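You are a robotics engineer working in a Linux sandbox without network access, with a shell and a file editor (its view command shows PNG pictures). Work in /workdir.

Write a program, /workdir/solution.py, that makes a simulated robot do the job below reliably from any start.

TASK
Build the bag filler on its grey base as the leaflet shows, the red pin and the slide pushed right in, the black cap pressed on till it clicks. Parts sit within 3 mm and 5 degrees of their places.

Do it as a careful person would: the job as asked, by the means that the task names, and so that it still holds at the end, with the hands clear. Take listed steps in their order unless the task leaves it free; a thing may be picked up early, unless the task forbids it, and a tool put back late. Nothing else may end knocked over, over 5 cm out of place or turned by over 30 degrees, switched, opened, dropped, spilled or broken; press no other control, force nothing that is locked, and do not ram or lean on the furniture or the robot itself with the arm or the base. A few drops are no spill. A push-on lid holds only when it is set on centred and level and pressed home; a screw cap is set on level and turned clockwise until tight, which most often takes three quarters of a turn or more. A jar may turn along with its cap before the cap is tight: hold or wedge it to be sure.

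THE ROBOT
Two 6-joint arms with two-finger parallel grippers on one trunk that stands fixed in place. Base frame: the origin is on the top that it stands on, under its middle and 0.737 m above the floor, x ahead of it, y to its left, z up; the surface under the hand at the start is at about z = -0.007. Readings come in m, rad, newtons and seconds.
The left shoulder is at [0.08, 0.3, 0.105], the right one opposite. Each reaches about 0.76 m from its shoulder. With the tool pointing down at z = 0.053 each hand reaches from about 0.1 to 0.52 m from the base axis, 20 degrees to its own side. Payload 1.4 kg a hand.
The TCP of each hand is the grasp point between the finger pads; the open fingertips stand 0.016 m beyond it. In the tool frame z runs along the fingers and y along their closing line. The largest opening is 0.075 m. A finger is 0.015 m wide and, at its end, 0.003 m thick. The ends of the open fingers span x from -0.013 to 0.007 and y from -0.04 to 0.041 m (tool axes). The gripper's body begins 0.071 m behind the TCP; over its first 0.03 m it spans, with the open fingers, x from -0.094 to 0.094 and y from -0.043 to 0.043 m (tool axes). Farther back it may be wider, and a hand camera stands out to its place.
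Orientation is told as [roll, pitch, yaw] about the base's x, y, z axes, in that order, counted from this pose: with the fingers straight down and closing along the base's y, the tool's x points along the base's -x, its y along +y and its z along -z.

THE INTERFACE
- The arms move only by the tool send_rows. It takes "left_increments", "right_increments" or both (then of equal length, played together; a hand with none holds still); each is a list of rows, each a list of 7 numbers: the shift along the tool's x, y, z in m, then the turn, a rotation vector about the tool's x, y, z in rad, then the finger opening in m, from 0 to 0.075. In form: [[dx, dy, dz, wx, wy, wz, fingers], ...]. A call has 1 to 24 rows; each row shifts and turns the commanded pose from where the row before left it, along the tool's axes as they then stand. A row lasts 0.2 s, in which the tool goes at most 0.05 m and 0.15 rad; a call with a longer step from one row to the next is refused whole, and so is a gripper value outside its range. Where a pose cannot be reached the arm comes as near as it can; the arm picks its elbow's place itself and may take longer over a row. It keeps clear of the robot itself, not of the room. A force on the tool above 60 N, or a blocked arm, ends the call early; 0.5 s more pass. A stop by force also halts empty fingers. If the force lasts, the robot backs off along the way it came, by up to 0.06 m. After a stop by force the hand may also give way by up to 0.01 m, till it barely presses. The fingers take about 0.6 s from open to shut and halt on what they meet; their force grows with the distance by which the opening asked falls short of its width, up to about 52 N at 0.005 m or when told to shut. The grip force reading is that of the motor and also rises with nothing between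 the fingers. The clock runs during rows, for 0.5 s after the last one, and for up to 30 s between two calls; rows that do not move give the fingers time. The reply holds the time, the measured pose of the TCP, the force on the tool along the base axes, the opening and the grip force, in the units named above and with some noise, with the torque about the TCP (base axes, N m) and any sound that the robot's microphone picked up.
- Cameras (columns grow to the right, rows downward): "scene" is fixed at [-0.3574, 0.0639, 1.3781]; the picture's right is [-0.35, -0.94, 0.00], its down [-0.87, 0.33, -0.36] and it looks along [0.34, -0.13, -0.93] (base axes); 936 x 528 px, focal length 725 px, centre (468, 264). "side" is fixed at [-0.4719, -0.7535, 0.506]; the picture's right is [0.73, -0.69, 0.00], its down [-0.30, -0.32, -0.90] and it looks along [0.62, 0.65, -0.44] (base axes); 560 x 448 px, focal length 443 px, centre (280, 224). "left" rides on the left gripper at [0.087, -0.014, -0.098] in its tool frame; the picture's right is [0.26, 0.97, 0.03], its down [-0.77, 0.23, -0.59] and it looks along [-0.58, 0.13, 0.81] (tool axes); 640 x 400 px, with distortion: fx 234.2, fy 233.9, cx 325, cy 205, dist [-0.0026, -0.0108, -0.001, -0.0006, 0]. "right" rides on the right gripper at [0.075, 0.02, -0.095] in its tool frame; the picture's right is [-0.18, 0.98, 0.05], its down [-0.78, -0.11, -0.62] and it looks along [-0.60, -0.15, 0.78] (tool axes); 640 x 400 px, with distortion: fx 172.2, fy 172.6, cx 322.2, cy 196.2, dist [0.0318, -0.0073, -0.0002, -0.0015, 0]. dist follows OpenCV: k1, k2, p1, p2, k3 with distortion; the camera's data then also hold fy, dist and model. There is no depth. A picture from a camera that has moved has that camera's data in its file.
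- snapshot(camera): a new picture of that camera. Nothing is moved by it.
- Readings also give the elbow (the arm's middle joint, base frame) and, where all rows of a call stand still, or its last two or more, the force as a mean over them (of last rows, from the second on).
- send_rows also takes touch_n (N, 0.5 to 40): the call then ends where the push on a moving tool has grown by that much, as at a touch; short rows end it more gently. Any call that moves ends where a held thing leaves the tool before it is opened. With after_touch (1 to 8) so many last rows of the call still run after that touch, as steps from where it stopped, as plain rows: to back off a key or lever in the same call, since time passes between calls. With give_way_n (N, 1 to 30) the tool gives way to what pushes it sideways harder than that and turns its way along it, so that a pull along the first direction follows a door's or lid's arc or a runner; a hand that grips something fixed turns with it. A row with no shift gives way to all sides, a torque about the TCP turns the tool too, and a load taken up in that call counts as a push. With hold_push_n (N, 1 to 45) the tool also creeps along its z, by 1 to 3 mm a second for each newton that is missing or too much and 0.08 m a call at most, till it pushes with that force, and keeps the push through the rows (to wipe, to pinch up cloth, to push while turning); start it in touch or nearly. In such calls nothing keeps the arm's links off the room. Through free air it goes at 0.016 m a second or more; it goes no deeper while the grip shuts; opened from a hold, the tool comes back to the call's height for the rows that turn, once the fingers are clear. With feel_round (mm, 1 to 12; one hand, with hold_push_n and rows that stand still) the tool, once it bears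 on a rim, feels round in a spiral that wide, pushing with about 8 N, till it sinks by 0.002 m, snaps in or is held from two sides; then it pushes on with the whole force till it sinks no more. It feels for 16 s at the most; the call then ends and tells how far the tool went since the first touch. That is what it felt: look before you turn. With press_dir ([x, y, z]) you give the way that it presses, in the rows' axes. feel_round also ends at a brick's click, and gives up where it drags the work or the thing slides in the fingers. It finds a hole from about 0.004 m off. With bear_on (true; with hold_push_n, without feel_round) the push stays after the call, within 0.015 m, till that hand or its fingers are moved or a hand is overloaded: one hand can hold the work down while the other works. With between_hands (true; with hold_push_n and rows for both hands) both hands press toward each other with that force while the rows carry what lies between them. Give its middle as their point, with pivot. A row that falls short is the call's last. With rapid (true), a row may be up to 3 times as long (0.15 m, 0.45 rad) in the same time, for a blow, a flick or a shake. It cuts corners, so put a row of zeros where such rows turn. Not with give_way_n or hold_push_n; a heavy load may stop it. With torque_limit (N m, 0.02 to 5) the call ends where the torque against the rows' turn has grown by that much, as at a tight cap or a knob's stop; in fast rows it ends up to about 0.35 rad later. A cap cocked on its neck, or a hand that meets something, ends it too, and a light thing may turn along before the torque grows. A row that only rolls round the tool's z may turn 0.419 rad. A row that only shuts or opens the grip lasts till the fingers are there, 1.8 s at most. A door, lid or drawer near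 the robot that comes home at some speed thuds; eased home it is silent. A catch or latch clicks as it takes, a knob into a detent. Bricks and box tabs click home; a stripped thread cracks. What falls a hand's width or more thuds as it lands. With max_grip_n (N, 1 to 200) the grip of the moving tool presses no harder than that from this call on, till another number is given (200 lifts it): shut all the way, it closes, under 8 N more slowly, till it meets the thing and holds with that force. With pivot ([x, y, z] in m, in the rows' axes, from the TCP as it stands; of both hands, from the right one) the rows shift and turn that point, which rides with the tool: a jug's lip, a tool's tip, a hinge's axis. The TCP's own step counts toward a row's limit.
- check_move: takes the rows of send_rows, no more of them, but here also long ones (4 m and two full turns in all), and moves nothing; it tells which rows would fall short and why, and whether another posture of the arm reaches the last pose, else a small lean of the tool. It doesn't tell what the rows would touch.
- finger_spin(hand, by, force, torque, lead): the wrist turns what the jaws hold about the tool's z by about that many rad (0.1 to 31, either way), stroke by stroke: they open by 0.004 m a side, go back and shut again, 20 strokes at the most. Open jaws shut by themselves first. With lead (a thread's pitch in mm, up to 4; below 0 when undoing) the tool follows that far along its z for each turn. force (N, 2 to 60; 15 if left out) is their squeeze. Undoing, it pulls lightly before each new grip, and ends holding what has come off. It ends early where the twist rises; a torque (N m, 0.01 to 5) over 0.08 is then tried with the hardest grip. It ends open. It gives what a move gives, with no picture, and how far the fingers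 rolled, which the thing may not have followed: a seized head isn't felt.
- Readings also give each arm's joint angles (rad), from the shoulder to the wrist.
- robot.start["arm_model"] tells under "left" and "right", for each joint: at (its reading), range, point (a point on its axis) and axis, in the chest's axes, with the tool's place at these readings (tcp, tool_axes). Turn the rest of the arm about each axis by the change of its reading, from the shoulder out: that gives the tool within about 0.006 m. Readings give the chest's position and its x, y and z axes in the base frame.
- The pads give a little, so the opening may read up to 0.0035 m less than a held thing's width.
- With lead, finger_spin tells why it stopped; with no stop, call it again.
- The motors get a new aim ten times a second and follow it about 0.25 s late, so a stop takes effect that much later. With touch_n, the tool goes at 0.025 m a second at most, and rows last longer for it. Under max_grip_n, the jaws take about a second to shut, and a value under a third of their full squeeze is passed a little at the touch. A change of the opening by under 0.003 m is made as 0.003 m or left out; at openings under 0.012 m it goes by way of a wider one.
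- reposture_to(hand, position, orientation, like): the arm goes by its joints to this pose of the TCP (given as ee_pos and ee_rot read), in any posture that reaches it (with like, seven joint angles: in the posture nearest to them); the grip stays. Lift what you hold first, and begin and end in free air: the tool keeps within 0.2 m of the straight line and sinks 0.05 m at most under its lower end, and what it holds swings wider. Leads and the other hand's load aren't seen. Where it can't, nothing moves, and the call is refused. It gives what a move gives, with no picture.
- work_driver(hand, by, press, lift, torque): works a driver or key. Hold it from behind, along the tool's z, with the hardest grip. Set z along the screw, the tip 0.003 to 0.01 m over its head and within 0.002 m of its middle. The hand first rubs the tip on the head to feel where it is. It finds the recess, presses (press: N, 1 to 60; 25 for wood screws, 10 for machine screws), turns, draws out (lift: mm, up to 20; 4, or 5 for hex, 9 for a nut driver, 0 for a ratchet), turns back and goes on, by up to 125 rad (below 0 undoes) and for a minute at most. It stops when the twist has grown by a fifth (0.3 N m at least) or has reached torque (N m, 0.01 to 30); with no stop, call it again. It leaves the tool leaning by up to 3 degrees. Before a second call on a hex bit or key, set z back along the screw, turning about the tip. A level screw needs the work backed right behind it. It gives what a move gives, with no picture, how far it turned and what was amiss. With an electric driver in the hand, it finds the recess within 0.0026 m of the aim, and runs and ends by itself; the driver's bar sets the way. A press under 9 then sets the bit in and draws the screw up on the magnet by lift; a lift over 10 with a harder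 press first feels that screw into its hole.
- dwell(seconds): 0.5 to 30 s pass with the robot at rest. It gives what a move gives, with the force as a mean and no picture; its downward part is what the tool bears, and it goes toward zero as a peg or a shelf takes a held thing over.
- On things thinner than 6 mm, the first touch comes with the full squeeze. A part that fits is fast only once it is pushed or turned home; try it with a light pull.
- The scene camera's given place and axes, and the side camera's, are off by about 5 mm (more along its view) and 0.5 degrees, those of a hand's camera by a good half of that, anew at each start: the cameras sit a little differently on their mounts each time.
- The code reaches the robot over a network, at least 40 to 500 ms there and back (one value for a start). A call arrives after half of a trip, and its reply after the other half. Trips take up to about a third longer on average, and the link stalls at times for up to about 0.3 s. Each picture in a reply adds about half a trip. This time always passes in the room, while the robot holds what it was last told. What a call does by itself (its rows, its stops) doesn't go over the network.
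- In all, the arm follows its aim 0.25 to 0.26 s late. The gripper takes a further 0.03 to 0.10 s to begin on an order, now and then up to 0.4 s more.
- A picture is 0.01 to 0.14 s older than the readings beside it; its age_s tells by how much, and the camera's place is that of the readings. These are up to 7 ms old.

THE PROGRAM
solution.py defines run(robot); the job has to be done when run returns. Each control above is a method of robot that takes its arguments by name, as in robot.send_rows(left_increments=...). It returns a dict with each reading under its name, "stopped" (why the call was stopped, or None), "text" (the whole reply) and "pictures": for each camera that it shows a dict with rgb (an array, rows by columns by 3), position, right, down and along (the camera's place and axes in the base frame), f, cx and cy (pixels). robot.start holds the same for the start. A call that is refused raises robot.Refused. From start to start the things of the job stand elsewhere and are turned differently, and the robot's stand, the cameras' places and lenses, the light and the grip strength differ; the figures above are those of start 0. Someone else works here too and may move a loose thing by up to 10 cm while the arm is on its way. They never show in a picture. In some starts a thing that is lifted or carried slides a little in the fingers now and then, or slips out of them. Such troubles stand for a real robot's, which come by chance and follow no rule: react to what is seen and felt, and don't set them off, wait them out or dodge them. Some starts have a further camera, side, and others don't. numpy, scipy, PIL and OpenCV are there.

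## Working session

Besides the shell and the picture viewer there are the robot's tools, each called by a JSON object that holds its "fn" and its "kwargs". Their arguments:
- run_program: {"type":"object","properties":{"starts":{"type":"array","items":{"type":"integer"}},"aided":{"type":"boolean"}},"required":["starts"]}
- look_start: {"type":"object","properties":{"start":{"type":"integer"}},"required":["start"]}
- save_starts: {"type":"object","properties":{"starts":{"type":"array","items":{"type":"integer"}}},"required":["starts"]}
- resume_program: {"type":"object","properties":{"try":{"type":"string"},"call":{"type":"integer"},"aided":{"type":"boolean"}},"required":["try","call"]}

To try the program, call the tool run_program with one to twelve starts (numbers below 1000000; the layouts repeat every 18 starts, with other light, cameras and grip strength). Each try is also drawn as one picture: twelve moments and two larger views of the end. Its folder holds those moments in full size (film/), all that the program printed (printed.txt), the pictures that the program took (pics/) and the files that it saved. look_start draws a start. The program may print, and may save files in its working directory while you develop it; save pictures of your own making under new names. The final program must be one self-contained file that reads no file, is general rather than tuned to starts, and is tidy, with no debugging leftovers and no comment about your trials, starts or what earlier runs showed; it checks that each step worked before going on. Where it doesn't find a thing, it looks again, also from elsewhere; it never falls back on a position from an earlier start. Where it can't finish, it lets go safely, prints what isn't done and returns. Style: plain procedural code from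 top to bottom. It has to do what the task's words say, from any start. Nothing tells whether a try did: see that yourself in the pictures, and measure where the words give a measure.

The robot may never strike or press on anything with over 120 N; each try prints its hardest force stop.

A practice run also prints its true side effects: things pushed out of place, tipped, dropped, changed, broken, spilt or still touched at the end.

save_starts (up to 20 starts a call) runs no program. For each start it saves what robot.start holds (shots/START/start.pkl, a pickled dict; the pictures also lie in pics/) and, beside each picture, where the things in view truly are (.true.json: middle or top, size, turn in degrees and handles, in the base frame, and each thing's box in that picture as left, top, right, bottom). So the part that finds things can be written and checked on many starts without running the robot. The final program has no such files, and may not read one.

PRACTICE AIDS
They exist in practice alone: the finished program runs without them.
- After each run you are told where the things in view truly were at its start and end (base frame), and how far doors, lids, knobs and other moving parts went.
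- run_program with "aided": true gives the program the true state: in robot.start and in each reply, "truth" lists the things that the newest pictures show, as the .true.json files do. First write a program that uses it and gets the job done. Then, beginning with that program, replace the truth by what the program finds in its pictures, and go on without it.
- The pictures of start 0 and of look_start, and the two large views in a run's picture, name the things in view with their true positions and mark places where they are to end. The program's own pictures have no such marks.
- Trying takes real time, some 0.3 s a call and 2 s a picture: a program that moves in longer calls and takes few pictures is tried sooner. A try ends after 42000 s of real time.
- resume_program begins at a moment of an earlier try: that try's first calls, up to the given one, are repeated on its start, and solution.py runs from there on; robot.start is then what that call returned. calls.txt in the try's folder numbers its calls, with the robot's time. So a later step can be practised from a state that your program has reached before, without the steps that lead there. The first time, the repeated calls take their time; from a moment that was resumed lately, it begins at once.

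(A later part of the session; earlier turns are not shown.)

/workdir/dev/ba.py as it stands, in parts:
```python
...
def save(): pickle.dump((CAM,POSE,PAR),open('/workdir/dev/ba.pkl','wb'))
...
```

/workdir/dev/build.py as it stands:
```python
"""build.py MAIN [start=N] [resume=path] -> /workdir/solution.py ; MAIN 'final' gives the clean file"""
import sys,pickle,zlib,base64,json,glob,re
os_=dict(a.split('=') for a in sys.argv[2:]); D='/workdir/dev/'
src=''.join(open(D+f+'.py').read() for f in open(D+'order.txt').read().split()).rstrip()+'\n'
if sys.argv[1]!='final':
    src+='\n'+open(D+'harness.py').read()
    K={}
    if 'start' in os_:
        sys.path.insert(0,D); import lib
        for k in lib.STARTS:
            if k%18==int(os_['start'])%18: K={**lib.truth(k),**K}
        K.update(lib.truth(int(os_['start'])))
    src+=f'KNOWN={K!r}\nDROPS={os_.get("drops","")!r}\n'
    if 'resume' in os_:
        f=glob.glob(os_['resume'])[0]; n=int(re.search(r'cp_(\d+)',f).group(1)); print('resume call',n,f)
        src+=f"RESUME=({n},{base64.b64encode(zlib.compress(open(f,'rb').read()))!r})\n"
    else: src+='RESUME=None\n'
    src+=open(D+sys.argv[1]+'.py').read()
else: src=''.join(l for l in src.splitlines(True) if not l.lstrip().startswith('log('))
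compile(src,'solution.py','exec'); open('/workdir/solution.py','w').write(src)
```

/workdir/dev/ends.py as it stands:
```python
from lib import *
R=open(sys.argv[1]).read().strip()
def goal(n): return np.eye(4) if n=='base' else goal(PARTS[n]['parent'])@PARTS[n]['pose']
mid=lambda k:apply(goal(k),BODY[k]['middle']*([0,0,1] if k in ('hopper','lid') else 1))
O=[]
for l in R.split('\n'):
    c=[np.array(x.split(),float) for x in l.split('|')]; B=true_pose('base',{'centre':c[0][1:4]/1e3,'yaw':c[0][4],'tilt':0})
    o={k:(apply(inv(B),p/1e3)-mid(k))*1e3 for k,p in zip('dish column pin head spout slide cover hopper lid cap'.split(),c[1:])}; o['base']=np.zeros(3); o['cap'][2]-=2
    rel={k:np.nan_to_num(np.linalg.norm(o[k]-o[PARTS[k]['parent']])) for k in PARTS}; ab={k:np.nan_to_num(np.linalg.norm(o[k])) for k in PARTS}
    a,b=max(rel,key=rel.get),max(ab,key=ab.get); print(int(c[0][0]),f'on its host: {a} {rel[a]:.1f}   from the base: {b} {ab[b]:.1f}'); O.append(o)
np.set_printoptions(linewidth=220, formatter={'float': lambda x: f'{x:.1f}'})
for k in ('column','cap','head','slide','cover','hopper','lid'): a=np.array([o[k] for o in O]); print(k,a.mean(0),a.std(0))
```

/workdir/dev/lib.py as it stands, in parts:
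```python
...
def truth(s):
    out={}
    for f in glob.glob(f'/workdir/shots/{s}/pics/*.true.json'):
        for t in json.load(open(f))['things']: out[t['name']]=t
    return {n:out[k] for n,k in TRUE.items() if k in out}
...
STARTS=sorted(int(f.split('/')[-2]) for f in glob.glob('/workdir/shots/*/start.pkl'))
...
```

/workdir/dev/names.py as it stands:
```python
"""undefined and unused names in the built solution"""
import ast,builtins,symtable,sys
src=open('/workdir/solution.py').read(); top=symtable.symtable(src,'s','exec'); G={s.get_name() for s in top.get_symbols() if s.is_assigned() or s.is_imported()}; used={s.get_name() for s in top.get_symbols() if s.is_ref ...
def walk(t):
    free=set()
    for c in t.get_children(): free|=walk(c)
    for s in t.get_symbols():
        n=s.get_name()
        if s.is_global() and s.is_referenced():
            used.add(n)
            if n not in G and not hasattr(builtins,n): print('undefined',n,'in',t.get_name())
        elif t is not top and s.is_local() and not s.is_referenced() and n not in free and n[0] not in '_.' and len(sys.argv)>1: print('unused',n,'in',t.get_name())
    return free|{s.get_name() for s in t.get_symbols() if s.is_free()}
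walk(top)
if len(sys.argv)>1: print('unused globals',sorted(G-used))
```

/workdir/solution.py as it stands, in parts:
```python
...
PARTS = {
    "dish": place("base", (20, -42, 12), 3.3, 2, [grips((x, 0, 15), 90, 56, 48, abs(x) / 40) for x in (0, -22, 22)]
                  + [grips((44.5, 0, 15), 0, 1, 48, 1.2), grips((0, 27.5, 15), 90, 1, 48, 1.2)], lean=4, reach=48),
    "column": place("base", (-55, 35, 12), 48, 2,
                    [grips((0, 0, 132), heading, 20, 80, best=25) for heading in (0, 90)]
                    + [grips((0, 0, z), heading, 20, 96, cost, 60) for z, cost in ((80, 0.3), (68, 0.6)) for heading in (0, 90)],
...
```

```bash
cd /workdir/dev; export OMP_NUM_THREADS=1 OPENBLAS_NUM_THREADS=1; python3 judge.py '067*' | cut -c1-110; for r in 461 2135; do echo == $r; sed -n '/== checkpoint cap/,/== checkpoint spout/p' ../runs/067_start$r/log.txt | grep -v " see \|viewpoints\|clings\|hover\|touch\|drag\|erect\|push \|relax\|^\[[0-9]*\]     [0-9]" | cut -c1-190 | head -22; done
```

```text
067_start2135 529 calls OK dis1.1 col0.7 pin0.5 hea1.2 cap2.2 spo1.1 sli1.1 cov1.4 hop1.0 lid1.6
067_start2189 516 calls OK dis1.1 col1.5 pin0.8 hea0.3 cap2.2 spo1.5 sli1.9 cov1.2 hop1.6 lid1.6
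067_start461 673 calls OK dis1.7 col1.5 pin2.0 hea0.3 cap2.2 spo2.1 sli1.2 cov1.2 hop1.6 lid1.2
== 461
[368] == checkpoint cap 1014s
[373] cap left cost 24.4 spots 1 [-1.0 0.0 25.7] [-0.5 0.0 -0.8] [0.0 1.0 0.0]
[386] set down
[401] cap right cost 2.0 spots 0 [4.9 0.0 22.0] [0.4 0.0 -0.9] [0.0 1.0 0.0]
[429]     send_rows {} heard: snap
[437] let go True [0.2 0.4 1.6 0.8 0.5 -0.0] 0.9871348752598941
[437] let go True [0.2 0.4 1.6 0.8 0.5 -0.0] 0.9871348752598941
[437] == checkpoint spout 1194s
== 2135
[230] == checkpoint cap 545s
[236] cap left cost 13.5 spots 0 [-7.7 0.0 20.2] [-0.6 0.0 -0.8] [0.0 1.0 0.0]
[254] cap left cost 18.5 spots 1 [-3.0 0.0 25.5] [-0.6 0.0 -0.8] [0.0 1.0 0.0]
[266] set down
[281] cap left cost 2.1 spots 0 [6.4 -0.0 18.2] [-0.5 -0.0 -0.8] [0.0 -1.0 0.0]
[306]     send_rows {} heard: snap
[313] let go True [-1.1 -0.5 0.7 0.0 0.1 0.5] 0.44599755338773445
[313] let go True [-1.1 -0.5 0.7 0.0 0.1 0.5] 0.44599755338773445
[313] == checkpoint spout 737s
```

```bash
cd /workdir/dev; export OMP_NUM_THREADS=1 OPENBLAS_NUM_THREADS=1; cat > t.py <<'EOF'
from lib import *
import lib
for L in range(18):
    T=[lib.truth(s) for s in STARTS if s%18==L]; out=[]
    for n in PARTS:
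        c=np.array([t[n]['centre'] for t in T if n in t])
        if len(c) and np.ptp(c,axis=0).max()>0.004: out.append(f'{n}{(np.ptp(c,axis=0)*1e3).astype(int).tolist()}')
    if out: print(L,len(T),*out)
EOF
python3 t.py; python3 build.py final; python3 names.py; mkdir -p bak19; cp p*.py bak19/; cp ../solution.py bak19/final.py; md5sum ../solution.py; diff bak18/final.py ../solution.py
```

```text
2 4 head[1, 5, 0]
11 18 column[56, 110, 6] head[20, 10, 0] cap[102, 117, 0]
13 4 head[3, 4, 0]
4a84dc789d42dd91da6e9d63282e2bed  ../solution.py
1250,1251c1250,1251
<     "cap": place("column", (0, 0, 158), 10, 24, [grips((0, 0, 12), 90, 28, 48)], lean=6, reach=-6,
<                  push=((0, 0, 14), DOWN, 48)),
---
>     "cap": place("column", (0, 0, 158), 10, 24, [grips((0, 0, 12), 90, 28, 48), grips((7, 0, 13), 90, 28, 48, 7)],
>                  lean=6, reach=-6, push=((0, 0, 14), DOWN, 48)),
```

{"fn": "run_program", "kwargs": {"starts": [462,463,464,465,466,467,468,469,470]}}

```text
start 462: the program ran to its end; ended at 1252 s after 511 calls; force stops 0; side effects: none; picture: runs/068_start462/film.png
truly, at the start (base frame, m): filler base middle [0.31, 0.108, 0.024], turned -83.0 degrees; spill dish middle [0.126, -0.007, 0.004], turned -95.0 degrees; filler column middle [0.436, 0.44, 0.086], turned 95.0 degrees; red locking pin middle [0.268, 0.435, 0.018], turned -91.0 degrees; filler head middle [0.325, 0.379, 0.034], turned -108.0 degrees; bag spout middle [0.321, -0.107, 0.021], turned 75.0 degrees; portion slide middle [0.14, -0.167, 0.015], turned -126.0 degrees; slide cover middle [0.456, 0.108, 0.005], turned 2.0 degrees; cracker hopper middle [0.529, -0.219, 0.036], turned 81.0 degrees; hopper lid middle [0.452, -0.089, 0.008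], turned -100.0 degrees; column cap middle [0.176, 0.187, 0.001], turned 59.0 degrees; filler parts board middle [0.366, 0.364, 0.009], turned -91.0 degrees; insulating bar middle [0.297, -0.36, 0.0], turned -5.0 degrees; black arm grip middle [0.435, -0.467, 0.002], turned -36.0 degrees; jaw cover middle [0.255, -0.43, -0.001], turned -15.0 degrees; brass terminal nut middle [0.302, -0.501, 0.0], turned -116.0 degrees
truly, at the end (base frame, m): filler base middle [0.31, 0.108, 0.024], turned -83.0 degrees; spill dish middle [0.271, 0.084, 0.016], turned -83.0 degrees; filler column middle [0.339, 0.166, 0.09], turned 97.0 degrees; red locking pin middle [0.333, 0.166, 0.028], turned -87.0 degrees; filler head middle [0.316, 0.116, 0.123], turned -83.0 degrees; bag spout middle [0.271, 0.082, 0.091], turned 128.0 degrees; portion slide middle [0.354, 0.091, 0.143], turned -84.0 degrees; slide cover middle [0.347, 0.091, 0.155], turned -84.0 degrees; cracker hopper middle [0.346, 0.09, 0.192], turned 150.0 degrees; hopper lid middle [0.346, 0.089, 0.241], turned -122.0 degrees; column cap middle [0.339, 0.165, 0.173], turned 140.0 degrees
the bag filler is built

start 463: the program ran to its end; ended at 1004 s after 478 calls; force stops 0; side effects: none; picture: runs/068_start463/film.png
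truly, at the start (base frame, m): filler base middle [0.335, 0.063, 0.027], turned -99.0 degrees; spill dish middle [0.175, 0.0, 0.007], turned -167.0 degrees; filler column middle [0.521, 0.19, 0.089], turned 78.0 degrees; red locking pin middle [0.316, 0.369, 0.021], turned -96.0 degrees; filler head middle [0.459, 0.498, 0.026], turned -159.0 degrees; bag spout middle [0.111, 0.087, 0.024], turned 155.0 degrees; portion slide middle [0.228, -0.16, 0.018], turned -170.0 degrees; slide cover middle [0.47, 0.022, 0.008], turned 65.0 degrees; cracker hopper middle [0.387, -0.236, 0.039], turned 92.0 degrees; hopper lid middle [0.373, -0.097, 0.011], turned -100.0 degrees; column cap middle [0.196, 0.222, 0.004], turned -77.0 degrees; filler parts board middle [0.407, 0.289, 0.012], turned -96.0 degrees; insulating bar middle [0.277, -0.377, 0.003], turned -6.0 degrees; black arm grip middle [0.436, -0.506, 0.006], turned -115.0 degrees; jaw cover middle [0.252, -0.456, 0.003], turned -9.0 degrees; filler leaflet middle [0.631, 0.028, 0.13], turned -99.0 degrees
truly, at the end (base frame, m): filler base middle [0.335, 0.063, 0.027], turned -99.0 degrees; spill dish middle [0.29, 0.049, 0.019], turned 81.0 degrees; filler column middle [0.378, 0.111, 0.093], turned 81.0 degrees; red locking pin middle [0.372, 0.112, 0.031], turned -103.0 degrees; filler head middle [0.343, 0.069, 0.126], turned -99.0 degrees; bag spout middle [0.29, 0.05, 0.094], turned -139.0 degrees; portion slide middle [0.371, 0.035, 0.146], turned -99.0 degrees; slide cover middle [0.366, 0.036, 0.158], turned -99.0 degrees; cracker hopper middle [0.365, 0.036, 0.195], turned 126.0 degrees; hopper lid middle [0.365, 0.036, 0.244], turned -78.0 degrees; column cap middle [0.377, 0.11, 0.176], turned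 -101.0 degrees
the bag filler is built

start 464: the program ran to its end; ended at 1152 s after 555 calls; force stops 0; side effects: none; picture: runs/068_start464/film.png
truly, at the start (base frame, m): filler base middle [0.319, 0.174, 0.024], turned -99.0 degrees; spill dish middle [0.232, -0.017, 0.004], turned -124.0 degrees; filler column middle [0.457, 0.6, 0.078], turned 94.0 degrees; red locking pin middle [0.278, 0.478, 0.018], turned -94.0 degrees; filler head middle [0.435, 0.421, 0.034], turned 46.0 degrees; bag spout middle [0.151, 0.05, 0.021], turned 90.0 degrees; portion slide middle [0.159, -0.189, 0.015], turned 82.0 degrees; slide cover middle [0.465, 0.177, 0.005], turned -98.0 degrees; cracker hopper middle [0.415, -0.219, 0.036], turned -62.0 degrees; hopper lid middle [0.366, -0.077, 0.008], turned -100.0 degrees; column cap middle [0.171, 0.423, 0.001], turned -8.0 degrees; insulating bar middle [0.256, -0.329, 0.0], turned -8.0 degrees; black arm grip middle [0.455, -0.434, 0.003], turned -112.0 degrees; brass terminal nut middle [0.265, -0.473, 0.001], turned -73.0 degrees; jaw cover middle [0.21, -0.413, 0.0], turned 17.0 degrees; filler parts board middle [0.372, 0.401, 0.009], turned -94.0 degrees
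truly, at the end (base frame, m): filler base middle [0.319, 0.174, 0.024], turned -100.0 degrees; spill dish middle [0.275, 0.161, 0.016], turned -99.0 degrees; filler column middle [0.362, 0.222, 0.09], turned 80.0 degrees; red locking pin middle [0.357, 0.223, 0.028], turned -100.0 degrees; filler head middle [0.327, 0.181, 0.123], turned -100.0 degrees; bag spout middle [0.275, 0.161, 0.091], turned 156.0 degrees; portion slide middle [0.356, 0.146, 0.143], turned -100.0 degrees; slide cover middle [0.35, 0.147, 0.155], turned -100.0 degrees; cracker hopper middle [0.351, 0.147, 0.192], turned -9.0 degrees; hopper lid middle [0.35, 0.146, 0.241], turned -64.0 degrees; column cap middle [0.362, 0.221, 0.173], turned -110.0 degrees
the dish has slipped out of the fingers
the bag filler is built

start 465: the program ran to its end; ended at 1377 s after 580 calls; force stops 0; side effects: none; picture: runs/068_start465/film.png
truly, at the start (base frame, m): filler base middle [0.304, 0.033, 0.025], turned -173.0 degrees; spill dish middle [0.46, 0.066, 0.005], turned -84.0 degrees; filler column middle [0.558, 0.34, 0.079], turned -141.0 degrees; red locking pin middle [0.165, 0.334, 0.019], turned -74.0 degrees; filler head middle [0.272, 0.296, 0.035], turned -88.0 degrees; bag spout middle [0.34, -0.089, 0.022], turned 28.0 degrees; portion slide middle [0.332, -0.286, 0.016], turned -173.0 degrees; slide cover middle [0.157, -0.129, 0.006], turned -168.0 degrees; cracker hopper middle [0.585, -0.199, 0.037], turned -168.0 degrees; hopper lid middle [0.467, -0.097, 0.009], turned -77.0 degrees; column cap middle [0.089, 0.14, 0.002], turned -2.0 degrees; insulating bar middle [0.373, -0.394, 0.001], turned 41.0 degrees; filler parts board middle [0.279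, 0.293, 0.01], turned -74.0 degrees; black arm grip middle [0.556, -0.372, 0.004], turned -40.0 degrees; jaw cover middle [0.411, -0.479, 0.0], turned 12.0 degrees; brass terminal nut middle [0.453, -0.547, 0.002], turned -119.0 degrees
truly, at the end (base frame, m): filler base middle [0.304, 0.033, 0.025], turned -173.0 degrees; spill dish middle [0.278, 0.073, 0.017], turned 7.0 degrees; filler column middle [0.362, 0.005, 0.091], turned -173.0 degrees; red locking pin middle [0.362, 0.011, 0.029], turned -174.0 degrees; filler head middle [0.313, 0.027, 0.124], turned -173.0 degrees; bag spout middle [0.279, 0.072, 0.092], turned 19.0 degrees; portion slide middle [0.288, -0.011, 0.144], turned -173.0 degrees; slide cover middle [0.288, -0.005, 0.156], turned -173.0 degrees; cracker hopper middle [0.288, -0.005, 0.193], turned -134.0 degrees; hopper lid middle [0.287, -0.005, 0.242], turned -54.0 degrees; column cap middle [0.362, 0.006, 0.174], turned -71.0 degrees
the bag filler is built

start 466: the program ran to its end; ended at 1338 s after 563 calls; force stops 0; side effects: none; picture: runs/068_start466/film.png
truly, at the start (base frame, m): filler base middle [0.328, 0.112, 0.026], turned -100.0 degrees; spill dish middle [0.161, 0.004, 0.006], turned 35.0 degrees; filler column middle [0.384, 0.537, 0.08], turned -139.0 degrees; red locking pin middle [0.316, 0.431, 0.02], turned -94.0 degrees; filler head middle [0.393, 0.345, 0.036], turned -100.0 degrees; bag spout middle [0.28, -0.079, 0.023], turned 8.0 degrees; portion slide middle [0.283, -0.199, 0.017], turned 3.0 degrees; slide cover middle [0.471, 0.05, 0.007], turned -38.0 degrees; cracker hopper middle [0.499, -0.245, 0.038], turned -24.0 degrees; hopper lid middle [0.439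, -0.105, 0.01], turned -87.0 degrees; column cap middle [0.17, 0.247, 0.003], turned -33.0 degrees; filler parts board middle [0.41, 0.354, 0.011], turned -94.0 degrees; black arm grip middle [0.429, -0.39, 0.005], turned -112.0 degrees; insulating bar middle [0.279, -0.32, 0.002], turned -36.0 degrees; jaw cover middle [0.286, -0.422, 0.002], turned -15.0 degrees; brass terminal nut middle [0.301, -0.516, 0.003], turned -58.0 degrees
truly, at the end (base frame, m): filler base middle [0.328, 0.112, 0.026], turned -100.0 degrees; spill dish middle [0.282, 0.101, 0.018], turned 80.0 degrees; filler column middle [0.371, 0.16, 0.092], turned 80.0 degrees; red locking pin middle [0.366, 0.162, 0.03], turned -103.0 degrees; filler head middle [0.336, 0.119, 0.125], turned -100.0 degrees; bag spout middle [0.283, 0.099, 0.093], turned 53.0 degrees; portion slide middle [0.364, 0.084, 0.145], turned -100.0 degrees; slide cover middle [0.359, 0.086, 0.157], turned -100.0 degrees; cracker hopper middle [0.359, 0.085, 0.194], turned 25.0 degrees; hopper lid middle [0.359, 0.085, 0.243], turned -111.0 degrees; column cap middle [0.371, 0.159, 0.175], turned 66.0 degrees
the bag filler is built

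start 467: the program ran to its end; ended at 1118 s after 551 calls; force stops 0; side effects: none; picture: runs/068_start467/film.png
truly, at the start (base frame, m): filler base middle [0.32, 0.232, 0.024], turned -85.0 degrees; spill dish middle [0.13, 0.15, 0.004], turned 82.0 degrees; filler column middle [0.365, 0.39, 0.086], turned -146.0 degrees; red locking pin middle [0.256, 0.557, 0.018], turned -88.0 degrees; filler head middle [0.417, 0.595, 0.032], turned 101.0 degrees; bag spout middle [0.358, -0.031, 0.021], turned 23.0 degrees; portion slide middle [0.127, -0.011, 0.015], turned 140.0 degrees; slide cover middle [0.464, 0.232, 0.005], turned 15.0 degrees; cracker hopper middle [0.545, -0.065, 0.036], turned 164.0 degrees; hopper lid middle [0.455, 0.096, 0.008], turned -106.0 degrees; column cap middle [0.145, 0.41, 0.001], turned 69.0 degrees; jaw cover middle [0.341, -0.3, -0.001], turned 1.0 degrees; insulating bar middle [0.343, -0.214, 0.0], turned -7.0 degrees; black arm grip middle [0.511, -0.254, 0.002], turned -63.0 degrees; brass terminal nut middle [0.33, -0.407, 0.0], turned -78.0 degrees; brass terminal nut middle [0.234, -0.379, 0.0], turned -123.0 degrees
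truly, at the end (base frame, m): filler base middle [0.32, 0.232, 0.024], turned -85.0 degrees; spill dish middle [0.279, 0.209, 0.016], turned 95.0 degrees; filler column middle [0.349, 0.29, 0.09], turned 95.0 degrees; red locking pin middle [0.344, 0.29, 0.027], turned -84.0 degrees; filler head middle [0.326, 0.241, 0.123], turned -85.0 degrees; bag spout middle [0.281, 0.208, 0.091], turned 73.0 degrees; portion slide middle [0.363, 0.214, 0.143], turned -85.0 degrees; slide cover middle [0.357, 0.215, 0.155], turned -85.0 degrees; cracker hopper middle [0.357, 0.215, 0.192], turned -172.0 degrees; hopper lid middle [0.358, 0.214, 0.241], turned -130.0 degrees; column cap middle [0.349, 0.289, 0.173], turned -44.0 degrees
the bag filler is built

start 468: the program ran to its end; ended at 1086 s after 484 calls; force stops 0; side effects: none; picture: runs/068_start468/film.png
truly, at the start (base frame, m): filler base middle [0.242, -0.124, 0.023], turned 76.0 degrees; spill dish middle [0.046, -0.147, 0.003], turned 15.0 degrees; filler column middle [0.049, 0.138, 0.077], turned -128.0 degrees; red locking pin middle [0.223, 0.253, 0.017], turned -96.0 degrees; filler head middle [0.339, 0.193, 0.033], turned 24.0 degrees; bag spout middle [-0.031, -0.45, 0.02], turned -32.0 degrees; portion slide middle [0.215, -0.292, 0.014], turned -145.0 degrees; slide cover middle [0.392, -0.024, 0.004], turned 1.0 degrees; cracker hopper middle [0.276, -0.45, 0.035], turned -26.0 degrees; hopper lid middle [0.335, -0.289, 0.007], turned -90.0 degrees; column cap middle [0.194, 0.131, 0.008], turned 12.0 degrees; filler parts board middle [0.313, 0.173, 0.008], turned -96.0 degrees; filler leaflet middle [0.541, -0.133, 0.126], turned -95.0 degrees; insulating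 bar middle [0.206, -0.556, -0.001], turned -3.0 degrees; black arm grip middle [0.372, -0.63, 0.001], turned -97.0 degrees; jaw cover middle [0.187, -0.627, -0.002], turned -6.0 degrees
truly, at the end (base frame, m): filler base middle [0.242, -0.124, 0.023], turned 76.0 degrees; spill dish middle [0.288, -0.114, 0.015], turned 75.0 degrees; filler column middle [0.195, -0.168, 0.089], turned -104.0 degrees; red locking pin middle [0.2, -0.17, 0.027], turned 64.0 degrees; filler head middle [0.233, -0.13, 0.122], turned 76.0 degrees; bag spout middle [0.288, -0.115, 0.089], turned 105.0 degrees; portion slide middle [0.207, -0.092, 0.142], turned 76.0 degrees; slide cover middle [0.213, -0.095, 0.154], turned 76.0 degrees; cracker hopper middle [0.213, -0.094, 0.191], turned 64.0 degrees; hopper lid middle [0.213, -0.094, 0.24], turned -44.0 degrees; column cap middle [0.195, -0.167, 0.172], turned 38.0 degrees
the bag filler is built

start 469: the program ran to its end; ended at 1158 s after 469 calls; force stops 0; side effects: none; picture: runs/068_start469/film.png
truly, at the start (base frame, m): filler base middle [0.248, 0.185, 0.021], turned -81.0 degrees; spill dish middle [0.39, 0.224, 0.001], turned -98.0 degrees; filler column middle [0.325, 0.657, 0.075], turned -163.0 degrees; red locking pin middle [0.153, 0.521, 0.015], turned -85.0 degrees; filler head middle [0.255, 0.429, 0.031], turned -120.0 degrees; bag spout middle [0.041, 0.107, 0.018], turned 58.0 degrees; portion slide middle [0.275, -0.023, 0.012], turned 12.0 degrees; slide cover middle [0.381, -0.039, 0.002], turned 176.0 degrees; cracker hopper middle [0.531, -0.109, 0.033], turned 123.0 degrees; hopper lid middle [0.417, 0.073, 0.005], turned -93.0 degrees; column cap middle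 [0.137, 0.401, 0.006], turned 10.0 degrees; jaw cover middle [0.36, -0.311, -0.004], turned 10.0 degrees; brass terminal nut middle [0.371, -0.362, -0.002], turned -82.0 degrees; insulating bar middle [0.389, -0.219, -0.003], turned 11.0 degrees; filler leaflet middle [0.567, 0.268, 0.124], turned -80.0 degrees; black arm grip middle [0.561, -0.245, 0.0], turned -81.0 degrees
truly, at the end (base frame, m): filler base middle [0.248, 0.185, 0.021], turned -81.0 degrees; spill dish middle [0.21, 0.158, 0.013], turned -81.0 degrees; filler column middle [0.274, 0.245, 0.087], turned 99.0 degrees; red locking pin middle [0.269, 0.244, 0.025], turned -80.0 degrees; filler head middle [0.254, 0.194, 0.12], turned -81.0 degrees; bag spout middle [0.211, 0.159, 0.088], turned 142.0 degrees; portion slide middle [0.293, 0.17, 0.14], turned -81.0 degrees; slide cover middle [0.286, 0.17, 0.152], turned -81.0 degrees; cracker hopper middle [0.286, 0.17, 0.189], turned 160.0 degrees; hopper lid middle [0.287, 0.17, 0.238], turned -159.0 degrees; column cap middle [0.275, 0.244, 0.17], turned -130.0 degrees
the bag filler is built

start 470: the program ran to its end; ended at 1063 s after 473 calls; force stops 0; side effects: none; picture: runs/068_start470/film.png
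truly, at the start (base frame, m): filler base middle [0.338, 0.083, 0.026], turned -102.0 degrees; spill dish middle [0.314, -0.229, 0.006], turned 61.0 degrees; filler column middle [0.5, 0.419, 0.088], turned 123.0 degrees; red locking pin middle [0.373, 0.423, 0.02], turned -102.0 degrees; filler head middle [0.379, 0.28, 0.03], turned 172.0 degrees; bag spout middle [0.168, -0.041, 0.023], turned -120.0 degrees; portion slide middle [0.159, -0.163, 0.017], turned -170.0 degrees; slide cover middle [0.459, -0.024, 0.007], turned -105.0 degrees; cracker hopper middle [0.461, -0.285, 0.038], turned -136.0 degrees; hopper lid middle [0.352, -0.077, 0.01], turned -124.0 degrees; column cap middle [0.201, 0.366, 0.003], turned 27.0 degrees; filler parts board middle [0.455, 0.334, 0.011], turned -102.0 degrees; insulating bar middle [0.234, -0.374, 0.002], turned -20.0 degrees; black arm grip middle [0.446, -0.493, 0.004], turned -60.0 degrees; jaw cover middle [0.221, -0.436, 0.001], turned -24.0 degrees; brass terminal nut middle [0.173, -0.485, 0.002], turned -66.0 degrees
truly, at the end (base frame, m): filler base middle [0.338, 0.083, 0.026], turned -102.0 degrees; spill dish middle [0.293, 0.073, 0.018], turned 78.0 degrees; filler column middle [0.383, 0.129, 0.092], turned 78.0 degrees; red locking pin middle [0.378, 0.132, 0.029], turned -101.0 degrees; filler head middle [0.346, 0.09, 0.125], turned -102.0 degrees; bag spout middle [0.293, 0.071, 0.093], turned -57.0 degrees; portion slide middle [0.374, 0.054, 0.145], turned -102.0 degrees; slide cover middle [0.369, 0.056, 0.157], turned -102.0 degrees; cracker hopper middle [0.369, 0.055, 0.194], turned -103.0 degrees; hopper lid middle [0.37, 0.054, 0.243], turned -136.0 degrees; column cap middle [0.383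, 0.129, 0.175], turned -45.0 degrees
the bag filler is built
```

```bash
cd /workdir/dev; export OMP_NUM_THREADS=1 OPENBLAS_NUM_THREADS=1; cat > ends19.txt <<'EOF'
462 310 108 24 -83|271 84 16|339 166 90|333 166 28|316 116 123|271 82 91|354 91 143|347 91 155|346 90 192|346 89 241|339 165 173
463 335 63 27 -99|290 49 19|378 111 93|372 112 31|343 69 126|290 50 94|371 35 146|366 36 158|365 36 195|365 36 244|377 110 176
464 319 174 24 -100|275 161 16|362 222 90|357 223 28|327 181 123|275 161 91|356 146 143|350 147 155|351 147 192|350 146 241|362 221 173
465 304 33 25 -173|278 73 17|362 5 91|362 11 29|313 27 124|279 72 92|288 -11 144|288 -5 156|288 -5 193|287 -5 242|362 6 174
466 328 112 26 -100|282 101 18|371 160 92|366 162 30|336 119 125|283 99 93|364 84 145|359 86 157|359 85 194|359 85 243|371 159 175
467 320 232 24 -85|279 209 16|349 290 90|344 290 27|326 241 123|281 208 91|363 214 143|357 215 155|357 215 192|358 214 241|349 289 173
468 242 -124 23 76|288 -114 15|195 -168 89|200 -170 27|233 -130 122|288 -115 89|207 -92 142|213 -95 154|213 -94 191|213 -94 240|195 -167 172
469 248 185 21 -81|210 158 13|274 245 87|269 244 25|254 194 120|211 159 88|293 170 140|286 170 152|286 170 189|287 170 238|275 244 170
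470 338 83 26 -102|293 73 18|383 129 92|378 132 29|346 90 125|293 71 93|374 54 145|369 56 157|369 55 194|370 54 243|383 129 175
EOF
python3 ends.py ends19.txt | head -9
```

```text
462 on its host: hopper 1.7   from the base: lid 3.4
463 on its host: pin 2.1   from the base: slide 2.4
464 on its host: pin 1.8   from the base: lid 2.0
465 on its host: pin 1.9   from the base: pin 1.9
466 on its host: pin 2.1   from the base: pin 2.1
467 on its host: pin 1.9   from the base: pin 1.9
468 on its host: slide 1.8   from the base: slide 2.3
469 on its host: spout 1.6   from the base: spout 1.7
470 on its host: pin 2.2   from the base: lid 2.8
```

{"fn": "run_program", "kwargs": {"starts": [471,472,473,474,475,476,477,478,479]}}

```text
start 471: the program ran to its end; ended at 526 s after 492 calls; force stops 0; side effects: none; picture: runs/069_start471/film.png
truly, at the start (base frame, m): filler base middle [0.336, 0.051, 0.026], turned -99.0 degrees; spill dish middle [0.475, 0.08, 0.006], turned 85.0 degrees; filler column middle [0.385, 0.192, 0.08], turned -10.0 degrees; red locking pin middle [0.343, 0.396, 0.02], turned -99.0 degrees; filler head middle [0.404, 0.304, 0.036], turned -107.0 degrees; bag spout middle [0.215, -0.066, 0.023], turned -173.0 degrees; portion slide middle [0.31, -0.226, 0.017], turned 154.0 degrees; slide cover middle [0.109, 0.057, 0.007], turned -90.0 degrees; cracker hopper middle [0.543, -0.255, 0.038], turned 113.0 degrees; hopper lid middle [0.452, -0.117, 0.01], turned -101.0 degrees; column cap middle [0.261, 0.393, 0.003], turned -97.0 degrees; filler parts board middle [0.43, 0.312, 0.011], turned -99.0 degrees; insulating bar middle [0.288, -0.4, 0.002], turned 5.0 degrees; black arm grip middle [0.443, -0.461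, 0.004], turned -127.0 degrees; jaw cover middle [0.192, -0.468, 0.001], turned -21.0 degrees; brass terminal nut middle [0.243, -0.569, 0.002], turned -61.0 degrees
truly, at the end (base frame, m): filler base middle [0.336, 0.051, 0.026], turned -99.0 degrees; spill dish middle [0.475, 0.08, 0.006], turned 85.0 degrees; filler column middle [0.385, 0.192, 0.08], turned -10.0 degrees; red locking pin middle [0.343, 0.396, 0.02], turned -99.0 degrees; filler head middle [0.404, 0.304, 0.036], turned -107.0 degrees; bag spout middle [0.215, -0.066, 0.023], turned -173.0 degrees; portion slide middle [0.31, -0.226, 0.017], turned 154.0 degrees; slide cover middle [0.109, 0.057, 0.007], turned -90.0 degrees; cracker hopper middle [0.543, -0.255, 0.038], turned 113.0 degrees; hopper lid middle [0.452, -0.117, 0.01], turned -101.0 degrees; column cap middle [0.261, 0.393, 0.003], turned -97.0 degrees
the column was not found at first
the hopper was not found at first
the head was not found at first
the base was not found at first
the pin was not found at first
the spout was not found at first
the slide was not found at first
the lid was not found at first
the cover was not found at first
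the dish was not found at first
the cap was not found at first
not in place: dish, column, pin, head, cap, spout, slide, cover, hopper, lid

start 472: the program ran to its end; ended at 1153 s after 532 calls; force stops 0; side effects: none; picture: runs/069_start472/film.png
truly, at the start (base frame, m): filler base middle [0.343, 0.332, 0.023], turned -95.0 degrees; spill dish middle [0.158, 0.262, 0.003], turned -97.0 degrees; filler column middle [0.338, 0.743, 0.077], turned -55.0 degrees; red locking pin middle [0.286, 0.655, 0.017], turned -91.0 degrees; filler head middle [0.427, 0.531, 0.033], turned 44.0 degrees; bag spout middle [0.176, 0.396, 0.02], turned -47.0 degrees; portion slide middle [0.309, 0.11, 0.014], turned 142.0 degrees; slide cover middle [0.488, 0.355, 0.004], turned 81.0 degrees; cracker hopper middle [0.488, 0.011, 0.035], turned -134.0 degrees; hopper lid middle [0.454, 0.126, 0.007], turned 113.0 degrees; column cap middle [0.083, 0.604, 0.0], turned -71.0 degrees; brass terminal nut middle [0.335, -0.242, -0.001], turned -136.0 degrees; heating element middle [0.426, -0.397, 0.015], turned -74.0 degrees; element board middle [0.426, -0.397, 0.005], turned -74.0 degrees; jaw cover middle [0.365, -0.172, -0.002], turned -8.0 degrees; brass terminal nut middle [0.241, -0.298, -0.001], turned -81.0 degrees
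truly, at the end (base frame, m): filler base middle [0.343, 0.332, 0.023], turned -95.0 degrees; spill dish middle [0.301, 0.315, 0.015], turned -95.0 degrees; filler column middle [0.383, 0.383, 0.089], turned -95.0 degrees; red locking pin middle [0.377, 0.385, 0.026], turned -98.0 degrees; filler head middle [0.351, 0.339, 0.121], turned -95.0 degrees; bag spout middle [0.3, 0.315, 0.089], turned -112.0 degrees; portion slide middle [0.383, 0.307, 0.142], turned -95.0 degrees; slide cover middle [0.376, 0.308, 0.154], turned 85.0 degrees; cracker hopper middle [0.376, 0.307, 0.191], turned -91.0 degrees; hopper lid middle [0.376, 0.306, 0.24], turned 138.0 degrees; column cap middle [0.383, 0.382, 0.172], turned -167.0 degrees
the bag filler is built

start 473: the program ran to its end; ended at 1152 s after 477 calls; force stops 0; side effects: none; picture: runs/069_start473/film.png
truly, at the start (base frame, m): filler base middle [0.258, -0.026, 0.024], turned 82.0 degrees; spill dish middle [0.408, -0.134, 0.004], turned -85.0 degrees; filler column middle [0.564, 0.217, 0.078], turned 73.0 degrees; red locking pin middle [0.282, 0.289, 0.018], turned -96.0 degrees; filler head middle [0.365, 0.205, 0.034], turned -105.0 degrees; bag spout middle [0.056, -0.105, 0.021], turned 149.0 degrees; portion slide middle [0.216, -0.406, 0.015], turned -178.0 degrees; slide cover middle [0.214, -0.194, 0.005], turned 38.0 degrees; cracker hopper middle [0.429, -0.407, 0.036], turned -154.0 degrees; hopper lid middle [0.385, -0.265, 0.008], turned 29.0 degrees; column cap middle [0.115, 0.15, 0.001], turned -169.0 degrees; filler parts board middle [0.373, 0.21, 0.009], turned -96.0 degrees; insulating bar middle [0.25, -0.508, 0.0], turned -7.0 degrees; black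 arm grip middle [0.47, -0.55, 0.002], turned -101.0 degrees; filler leaflet middle [0.611, -0.075, 0.126], turned -96.0 degrees; jaw cover middle [0.213, -0.553, -0.001], turned -9.0 degrees
truly, at the end (base frame, m): filler base middle [0.258, -0.026, 0.024], turned 82.0 degrees; spill dish middle [0.303, -0.011, 0.016], turned -98.0 degrees; filler column middle [0.216, -0.075, 0.09], turned 82.0 degrees; red locking pin middle [0.222, -0.077, 0.027], turned 70.0 degrees; filler head middle [0.25, -0.032, 0.122], turned 82.0 degrees; bag spout middle [0.302, -0.011, 0.09], turned 172.0 degrees; portion slide middle [0.22, 0.002, 0.143], turned 82.0 degrees; slide cover middle [0.226, 0.0, 0.155], turned 83.0 degrees; cracker hopper middle [0.227, 0.0, 0.192], turned -74.0 degrees; hopper lid middle [0.228, 0.001, 0.241], turned 96.0 degrees; column cap middle [0.217, -0.074, 0.173], turned -176.0 degrees
the bag filler is built

start 474: the simulator could not run this start; take another

start 475: the program ran to its end; ended at 967 s after 481 calls; force stops 0; side effects: none; picture: runs/069_start475/film.png
truly, at the start (base frame, m): filler base middle [0.29, 0.255, 0.029], turned -93.0 degrees; spill dish middle [0.453, 0.231, 0.009], turned -81.0 degrees; filler column middle [0.415, 0.33, 0.083], turned 42.0 degrees; red locking pin middle [0.19, 0.657, 0.023], turned -101.0 degrees; filler head middle [0.364, 0.606, 0.038], turned -8.0 degrees; bag spout middle [0.161, 0.183, 0.026], turned 15.0 degrees; portion slide middle [0.183, -0.08, 0.02], turned -148.0 degrees; slide cover middle [0.12, 0.059, 0.01], turned -25.0 degrees; cracker hopper middle [0.347, -0.118, 0.041], turned -96.0 degrees; hopper lid middle [0.338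, 0.086, 0.013], turned -31.0 degrees; column cap middle [0.155, 0.494, 0.014], turned -1.0 degrees; black arm grip middle [0.448, -0.224, 0.007], turned -63.0 degrees; brass terminal nut middle [0.295, -0.327, 0.005], turned -96.0 degrees; jaw cover middle [0.262, -0.267, 0.004], turned -6.0 degrees; insulating bar middle [0.275, -0.207, 0.005], turned -14.0 degrees; heating element middle [0.353, -0.472, 0.021], turned -113.0 degrees
truly, at the end (base frame, m): filler base middle [0.29, 0.255, 0.029], turned -93.0 degrees; spill dish middle [0.247, 0.237, 0.021], turned -93.0 degrees; filler column middle [0.328, 0.307, 0.095], turned 87.0 degrees; red locking pin middle [0.323, 0.309, 0.032], turned 99.0 degrees; filler head middle [0.298, 0.263, 0.128], turned -93.0 degrees; bag spout middle [0.248, 0.237, 0.096], turned 26.0 degrees; portion slide middle [0.331, 0.231, 0.148], turned -94.0 degrees; slide cover middle [0.325, 0.232, 0.16], turned 87.0 degrees; cracker hopper middle [0.325, 0.232, 0.197], turned -53.0 degrees; hopper lid middle [0.326, 0.231, 0.246], turned -18.0 degrees; column cap middle [0.328, 0.307, 0.178], turned -94.0 degrees
the bag filler is built

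start 476: the program ran to its end; ended at 1088 s after 491 calls; force stops 0; side effects: none; picture: runs/069_start476/film.png
truly, at the start (base frame, m): filler base middle [0.274, -0.122, 0.02], turned -107.0 degrees; spill dish middle [0.423, -0.228, 0.0], turned -105.0 degrees; filler column middle [0.45, -0.041, 0.074], turned 58.0 degrees; red locking pin middle [0.318, 0.24, 0.014], turned -110.0 degrees; filler head middle [0.35, 0.144, 0.03], turned -120.0 degrees; bag spout middle [0.083, -0.097, 0.017], turned 107.0 degrees; portion slide middle [0.123, -0.485, 0.011], turned -126.0 degrees; slide cover middle [0.192, -0.343, 0.001], turned -151.0 degrees; cracker hopper middle [0.336, -0.52, 0.032], turned 55.0 degrees; hopper lid middle [0.378, -0.378, 0.004], turned 156.0 degrees; column cap middle [0.149, 0.153, -0.003], turned -60.0 degrees; filler parts board middle [0.388, 0.141, 0.005], turned -110.0 degrees; filler leaflet middle [0.601, -0.193, 0.123], turned -98.0 degrees; insulating bar middle [0.208, -0.6, -0.004], turned -9.0 degrees; black arm grip middle [0.415, -0.687, -0.001], turned -53.0 degrees; jaw cover middle [0.171, -0.664, -0.004], turned 0.0 degrees
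truly, at the end (base frame, m): filler base middle [0.274, -0.122, 0.02], turned -107.0 degrees; spill dish middle [0.228, -0.13, 0.012], turned -107.0 degrees; filler column middle [0.324, -0.08, 0.086], turned 73.0 degrees; red locking pin middle [0.318, -0.077, 0.024], turned -110.0 degrees; filler head middle [0.283, -0.117, 0.119], turned -107.0 degrees; bag spout middle [0.228, -0.13, 0.087], turned 45.0 degrees; portion slide middle [0.308, -0.154, 0.139], turned -108.0 degrees; slide cover middle [0.302, -0.153, 0.151], turned 73.0 degrees; cracker hopper middle [0.302, -0.153, 0.188], turned 125.0 degrees; hopper lid middle [0.303, -0.154, 0.237], turned -162.0 degrees; column cap middle [0.323, -0.081, 0.169], turned -91.0 degrees
the bag filler is built

start 477: the program ran to its end; ended at 1537 s after 608 calls; force stops 0; side effects: none; picture: runs/069_start477/film.png
truly, at the start (base frame, m): filler base middle [0.245, 0.31, 0.023], turned -91.0 degrees; spill dish middle [0.191, 0.123, 0.003], turned -74.0 degrees; filler column middle [0.312, 0.617, 0.085], turned -105.0 degrees; red locking pin middle [0.166, 0.627, 0.017], turned -95.0 degrees; filler head middle [0.289, 0.447, 0.033], turned 72.0 degrees; bag spout middle [0.075, 0.124, 0.02], turned 120.0 degrees; portion slide middle [0.174, 0.016, 0.014], turned -90.0 degrees; slide cover middle [0.381, 0.373, 0.004], turned -179.0 degrees; cracker hopper middle [0.405, -0.044, 0.035], turned -154.0 degrees; hopper lid middle [0.372, 0.16, 0.007], turned 68.0 degrees; column cap middle [0.068, 0.511, 0.0], turned -91.0 degrees; black arm grip middle [0.402, -0.205, 0.001], turned -91.0 degrees; filler leaflet middle [0.537, 0.387, 0.125], turned -88.0 degrees;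 heating element middle [0.387, -0.423, 0.015], turned -98.0 degrees; element board middle [0.387, -0.423, 0.005], turned -98.0 degrees; brass terminal nut middle [0.268, -0.265, -0.001], turned -134.0 degrees
truly, at the end (base frame, m): filler base middle [0.245, 0.31, 0.023], turned -91.0 degrees; spill dish middle [0.202, 0.291, 0.015], turned 90.0 degrees; filler column middle [0.28, 0.364, 0.089], turned 89.0 degrees; filler head middle [0.252, 0.318, 0.121], turned -91.0 degrees; bag spout middle [0.202, 0.291, 0.089], turned -164.0 degrees; portion slide middle [0.286, 0.289, 0.142], turned -91.0 degrees; slide cover middle [0.279, 0.289, 0.154], turned -90.0 degrees; cracker hopper middle [0.279, 0.288, 0.191], turned -124.0 degrees; hopper lid middle [0.279, 0.286, 0.24], turned 69.0 degrees; column cap middle [0.28, 0.364, 0.172], turned 164.0 degrees
the bag filler is built

start 478: the program ran to its end; ended at 1118 s after 500 calls; force stops 0; side effects: none; picture: runs/069_start478/film.png
truly, at the start (base frame, m): filler base middle [0.32, 0.288, 0.026], turned -96.0 degrees; spill dish middle [0.456, 0.297, 0.006], turned -88.0 degrees; filler column middle [0.49, 0.605, 0.088], turned 106.0 degrees; red locking pin middle [0.287, 0.628, 0.02], turned -106.0 degrees; filler head middle [0.386, 0.476, 0.036], turned 71.0 degrees; bag spout middle [0.133, 0.199, 0.023], turned 104.0 degrees; portion slide middle [0.134, 0.062, 0.017], turned 9.0 degrees; slide cover middle [0.327, 0.028, 0.007], turned 51.0 degrees; cracker hopper middle [0.43, -0.094, 0.038], turned -71.0 degrees; hopper lid middle [0.443, 0.06, 0.01], turned -174.0 degrees; column cap middle [0.136, 0.474, 0.003], turned 160.0 degrees; black arm grip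 middle [0.502, -0.252, 0.004], turned -65.0 degrees; brass terminal nut middle [0.265, -0.303, 0.002], turned -104.0 degrees; heating element middle [0.375, -0.442, 0.018], turned -99.0 degrees; jaw cover middle [0.267, -0.254, 0.001], turned -1.0 degrees; element board middle [0.375, -0.442, 0.008], turned -99.0 degrees
truly, at the end (base frame, m): filler base middle [0.32, 0.288, 0.026], turned -96.0 degrees; spill dish middle [0.276, 0.273, 0.018], turned -96.0 degrees; filler column middle [0.361, 0.338, 0.092], turned 84.0 degrees; red locking pin middle [0.355, 0.34, 0.029], turned -100.0 degrees; filler head middle [0.328, 0.295, 0.125], turned -96.0 degrees; bag spout middle [0.277, 0.272, 0.093], turned 129.0 degrees; portion slide middle [0.359, 0.262, 0.145], turned -96.0 degrees; slide cover middle [0.353, 0.263, 0.157], turned 84.0 degrees; cracker hopper middle [0.353, 0.263, 0.194], turned -31.0 degrees; hopper lid middle [0.354, 0.263, 0.243], turned -150.0 degrees; column cap middle [0.36, 0.337, 0.175], turned 65.0 degrees
the bag filler is built

start 479: the program ran to its end; ended at 1269 s after 579 calls; force stops 0; side effects: none; picture: runs/069_start479/film.png
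truly, at the start (base frame, m): filler base middle [0.291, -0.073, 0.022], turned 86.0 degrees; spill dish middle [0.445, -0.011, 0.002], turned -96.0 degrees; filler column middle [0.13, 0.121, 0.006], turned 56.0 degrees; red locking pin middle [0.236, 0.289, 0.016], turned -91.0 degrees; filler head middle [0.479, 0.421, 0.021], turned -108.0 degrees; bag spout middle [0.433, -0.311, 0.019], turned -109.0 degrees; portion slide middle [0.258, -0.374, 0.013], turned -98.0 degrees; slide cover middle [0.155, -0.203, 0.003], turned -107.0 degrees; cracker hopper middle [0.575, -0.302, 0.034], turned -92.0 degrees; hopper lid middle [0.44, -0.194, 0.006], turned -75.0 degrees; column cap middle [0.069, 0.166, -0.001], turned -155.0 degrees; filler parts board middle [0.335, 0.218, 0.007], turned -91.0 degrees; insulating bar middle [0.329, -0.51, -0.002], turned 2.0 degrees; black arm grip middle [0.539, -0.552, 0.001], turned -126.0 degrees; jaw cover middle [0.351, -0.592, -0.003], turned 13.0 degrees; filler leaflet middle [0.615, 0.023, 0.125], turned -90.0 degrees
truly, at the end (base frame, m): filler base middle [0.288, -0.076, 0.022], turned 85.0 degrees; spill dish middle [0.332, -0.059, 0.014], turned -95.0 degrees; filler column middle [0.249, -0.127, 0.088], turned -95.0 degrees; red locking pin middle [0.254, -0.129, 0.026], turned -83.0 degrees; filler head middle [0.281, -0.083, 0.121], turned 85.0 degrees; bag spout middle [0.332, -0.06, 0.089], turned -114.0 degrees; portion slide middle [0.249, -0.051, 0.141], turned 85.0 degrees; slide cover middle [0.254, -0.052, 0.153], turned -95.0 degrees; cracker hopper middle [0.255, -0.052, 0.19], turned -39.0 degrees; hopper lid middle [0.255, -0.051, 0.239], turned -35.0 degrees; column cap middle [0.249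, -0.126, 0.171], turned 176.0 degrees
the bag filler is built
```

```bash
cd /workdir/dev; export OMP_NUM_THREADS=1 OPENBLAS_NUM_THREADS=1; cat >> ends19.txt <<'EOF'
472 343 332 23 -95|301 315 15|383 383 89|377 385 26|351 339 121|300 315 89|383 307 142|376 308 154|376 307 191|376 306 240|383 382 172
473 258 -26 24 82|303 -11 16|216 -75 90|222 -77 27|250 -32 122|302 -11 90|220 2 143|226 0 155|227 0 192|228 1 241|217 -74 173
475 290 255 29 -93|247 237 21|328 307 95|323 309 32|298 263 128|248 237 96|331 231 148|325 232 160|325 232 197|326 231 246|328 307 178
476 274 -122 20 -107|228 -130 12|324 -80 86|318 -77 24|283 -117 119|228 -130 87|308 -154 139|302 -153 151|302 -153 188|303 -154 237|323 -81 169
477 245 310 23 -91|202 291 15|280 364 89|nan nan nan|252 318 121|202 291 89|286 289 142|279 289 154|279 288 191|279 286 240|280 364 172
478 320 288 26 -96|276 273 18|361 338 92|355 340 29|328 295 125|277 272 93|359 262 145|353 263 157|353 263 194|354 263 243|360 337 175
479 288 -76 22 85|332 -59 14|249 -127 88|254 -129 26|281 -83 121|332 -60 89|249 -51 141|254 -52 153|255 -52 190|255 -51 239|249 -126 171
EOF
python3 ends.py ends19.txt | sed -n 10,16p; python3 - <<'EOF'
from PIL import Image, ImageDraw
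import glob
fs=sorted(glob.glob('../runs/069_start471/pics/*.png'))[:22]; print([f.split('/')[-1][:-4] for f in fs])
sel=[f for f in fs if 'scene' in f][:1]+[f for f in fs if 'scene' not in f][:5]
a=Image.new('RGB',(1440,600))
for i,f in enumerate(sel):
    im=Image.open(f).convert('RGB').resize((480,300)); ImageDraw.Draw(im).text((4,4),f.split('/')[-1],fill=(255,255,0)); a.paste(im,(480*(i%3),300*(i//3)))
a.save('/workdir/v/a.png')
EOF
```

```text
472 on its host: dish 1.8   from the base: lid 2.8
473 on its host: pin 2.3   from the base: lid 2.8
475 on its host: lid 1.6   from the base: lid 2.9
476 on its host: pin 2.0   from the base: lid 2.8
477 on its host: lid 2.1   from the base: lid 3.2
478 on its host: pin 1.5   from the base: cap 2.2
479 on its host: cover 2.0   from the base: cap 1.9
['000_left', '000_right', '000_scene', '000_side', '001_scene', '006_left', '008_right', '009_scene', '011_left', '013_right', '014_scene', '016_left', '018_right', '019_scene', '021_left', '024_right', '025_scene', '027_left', '029_right', '030_scene', '033_right', '034_scene']
```

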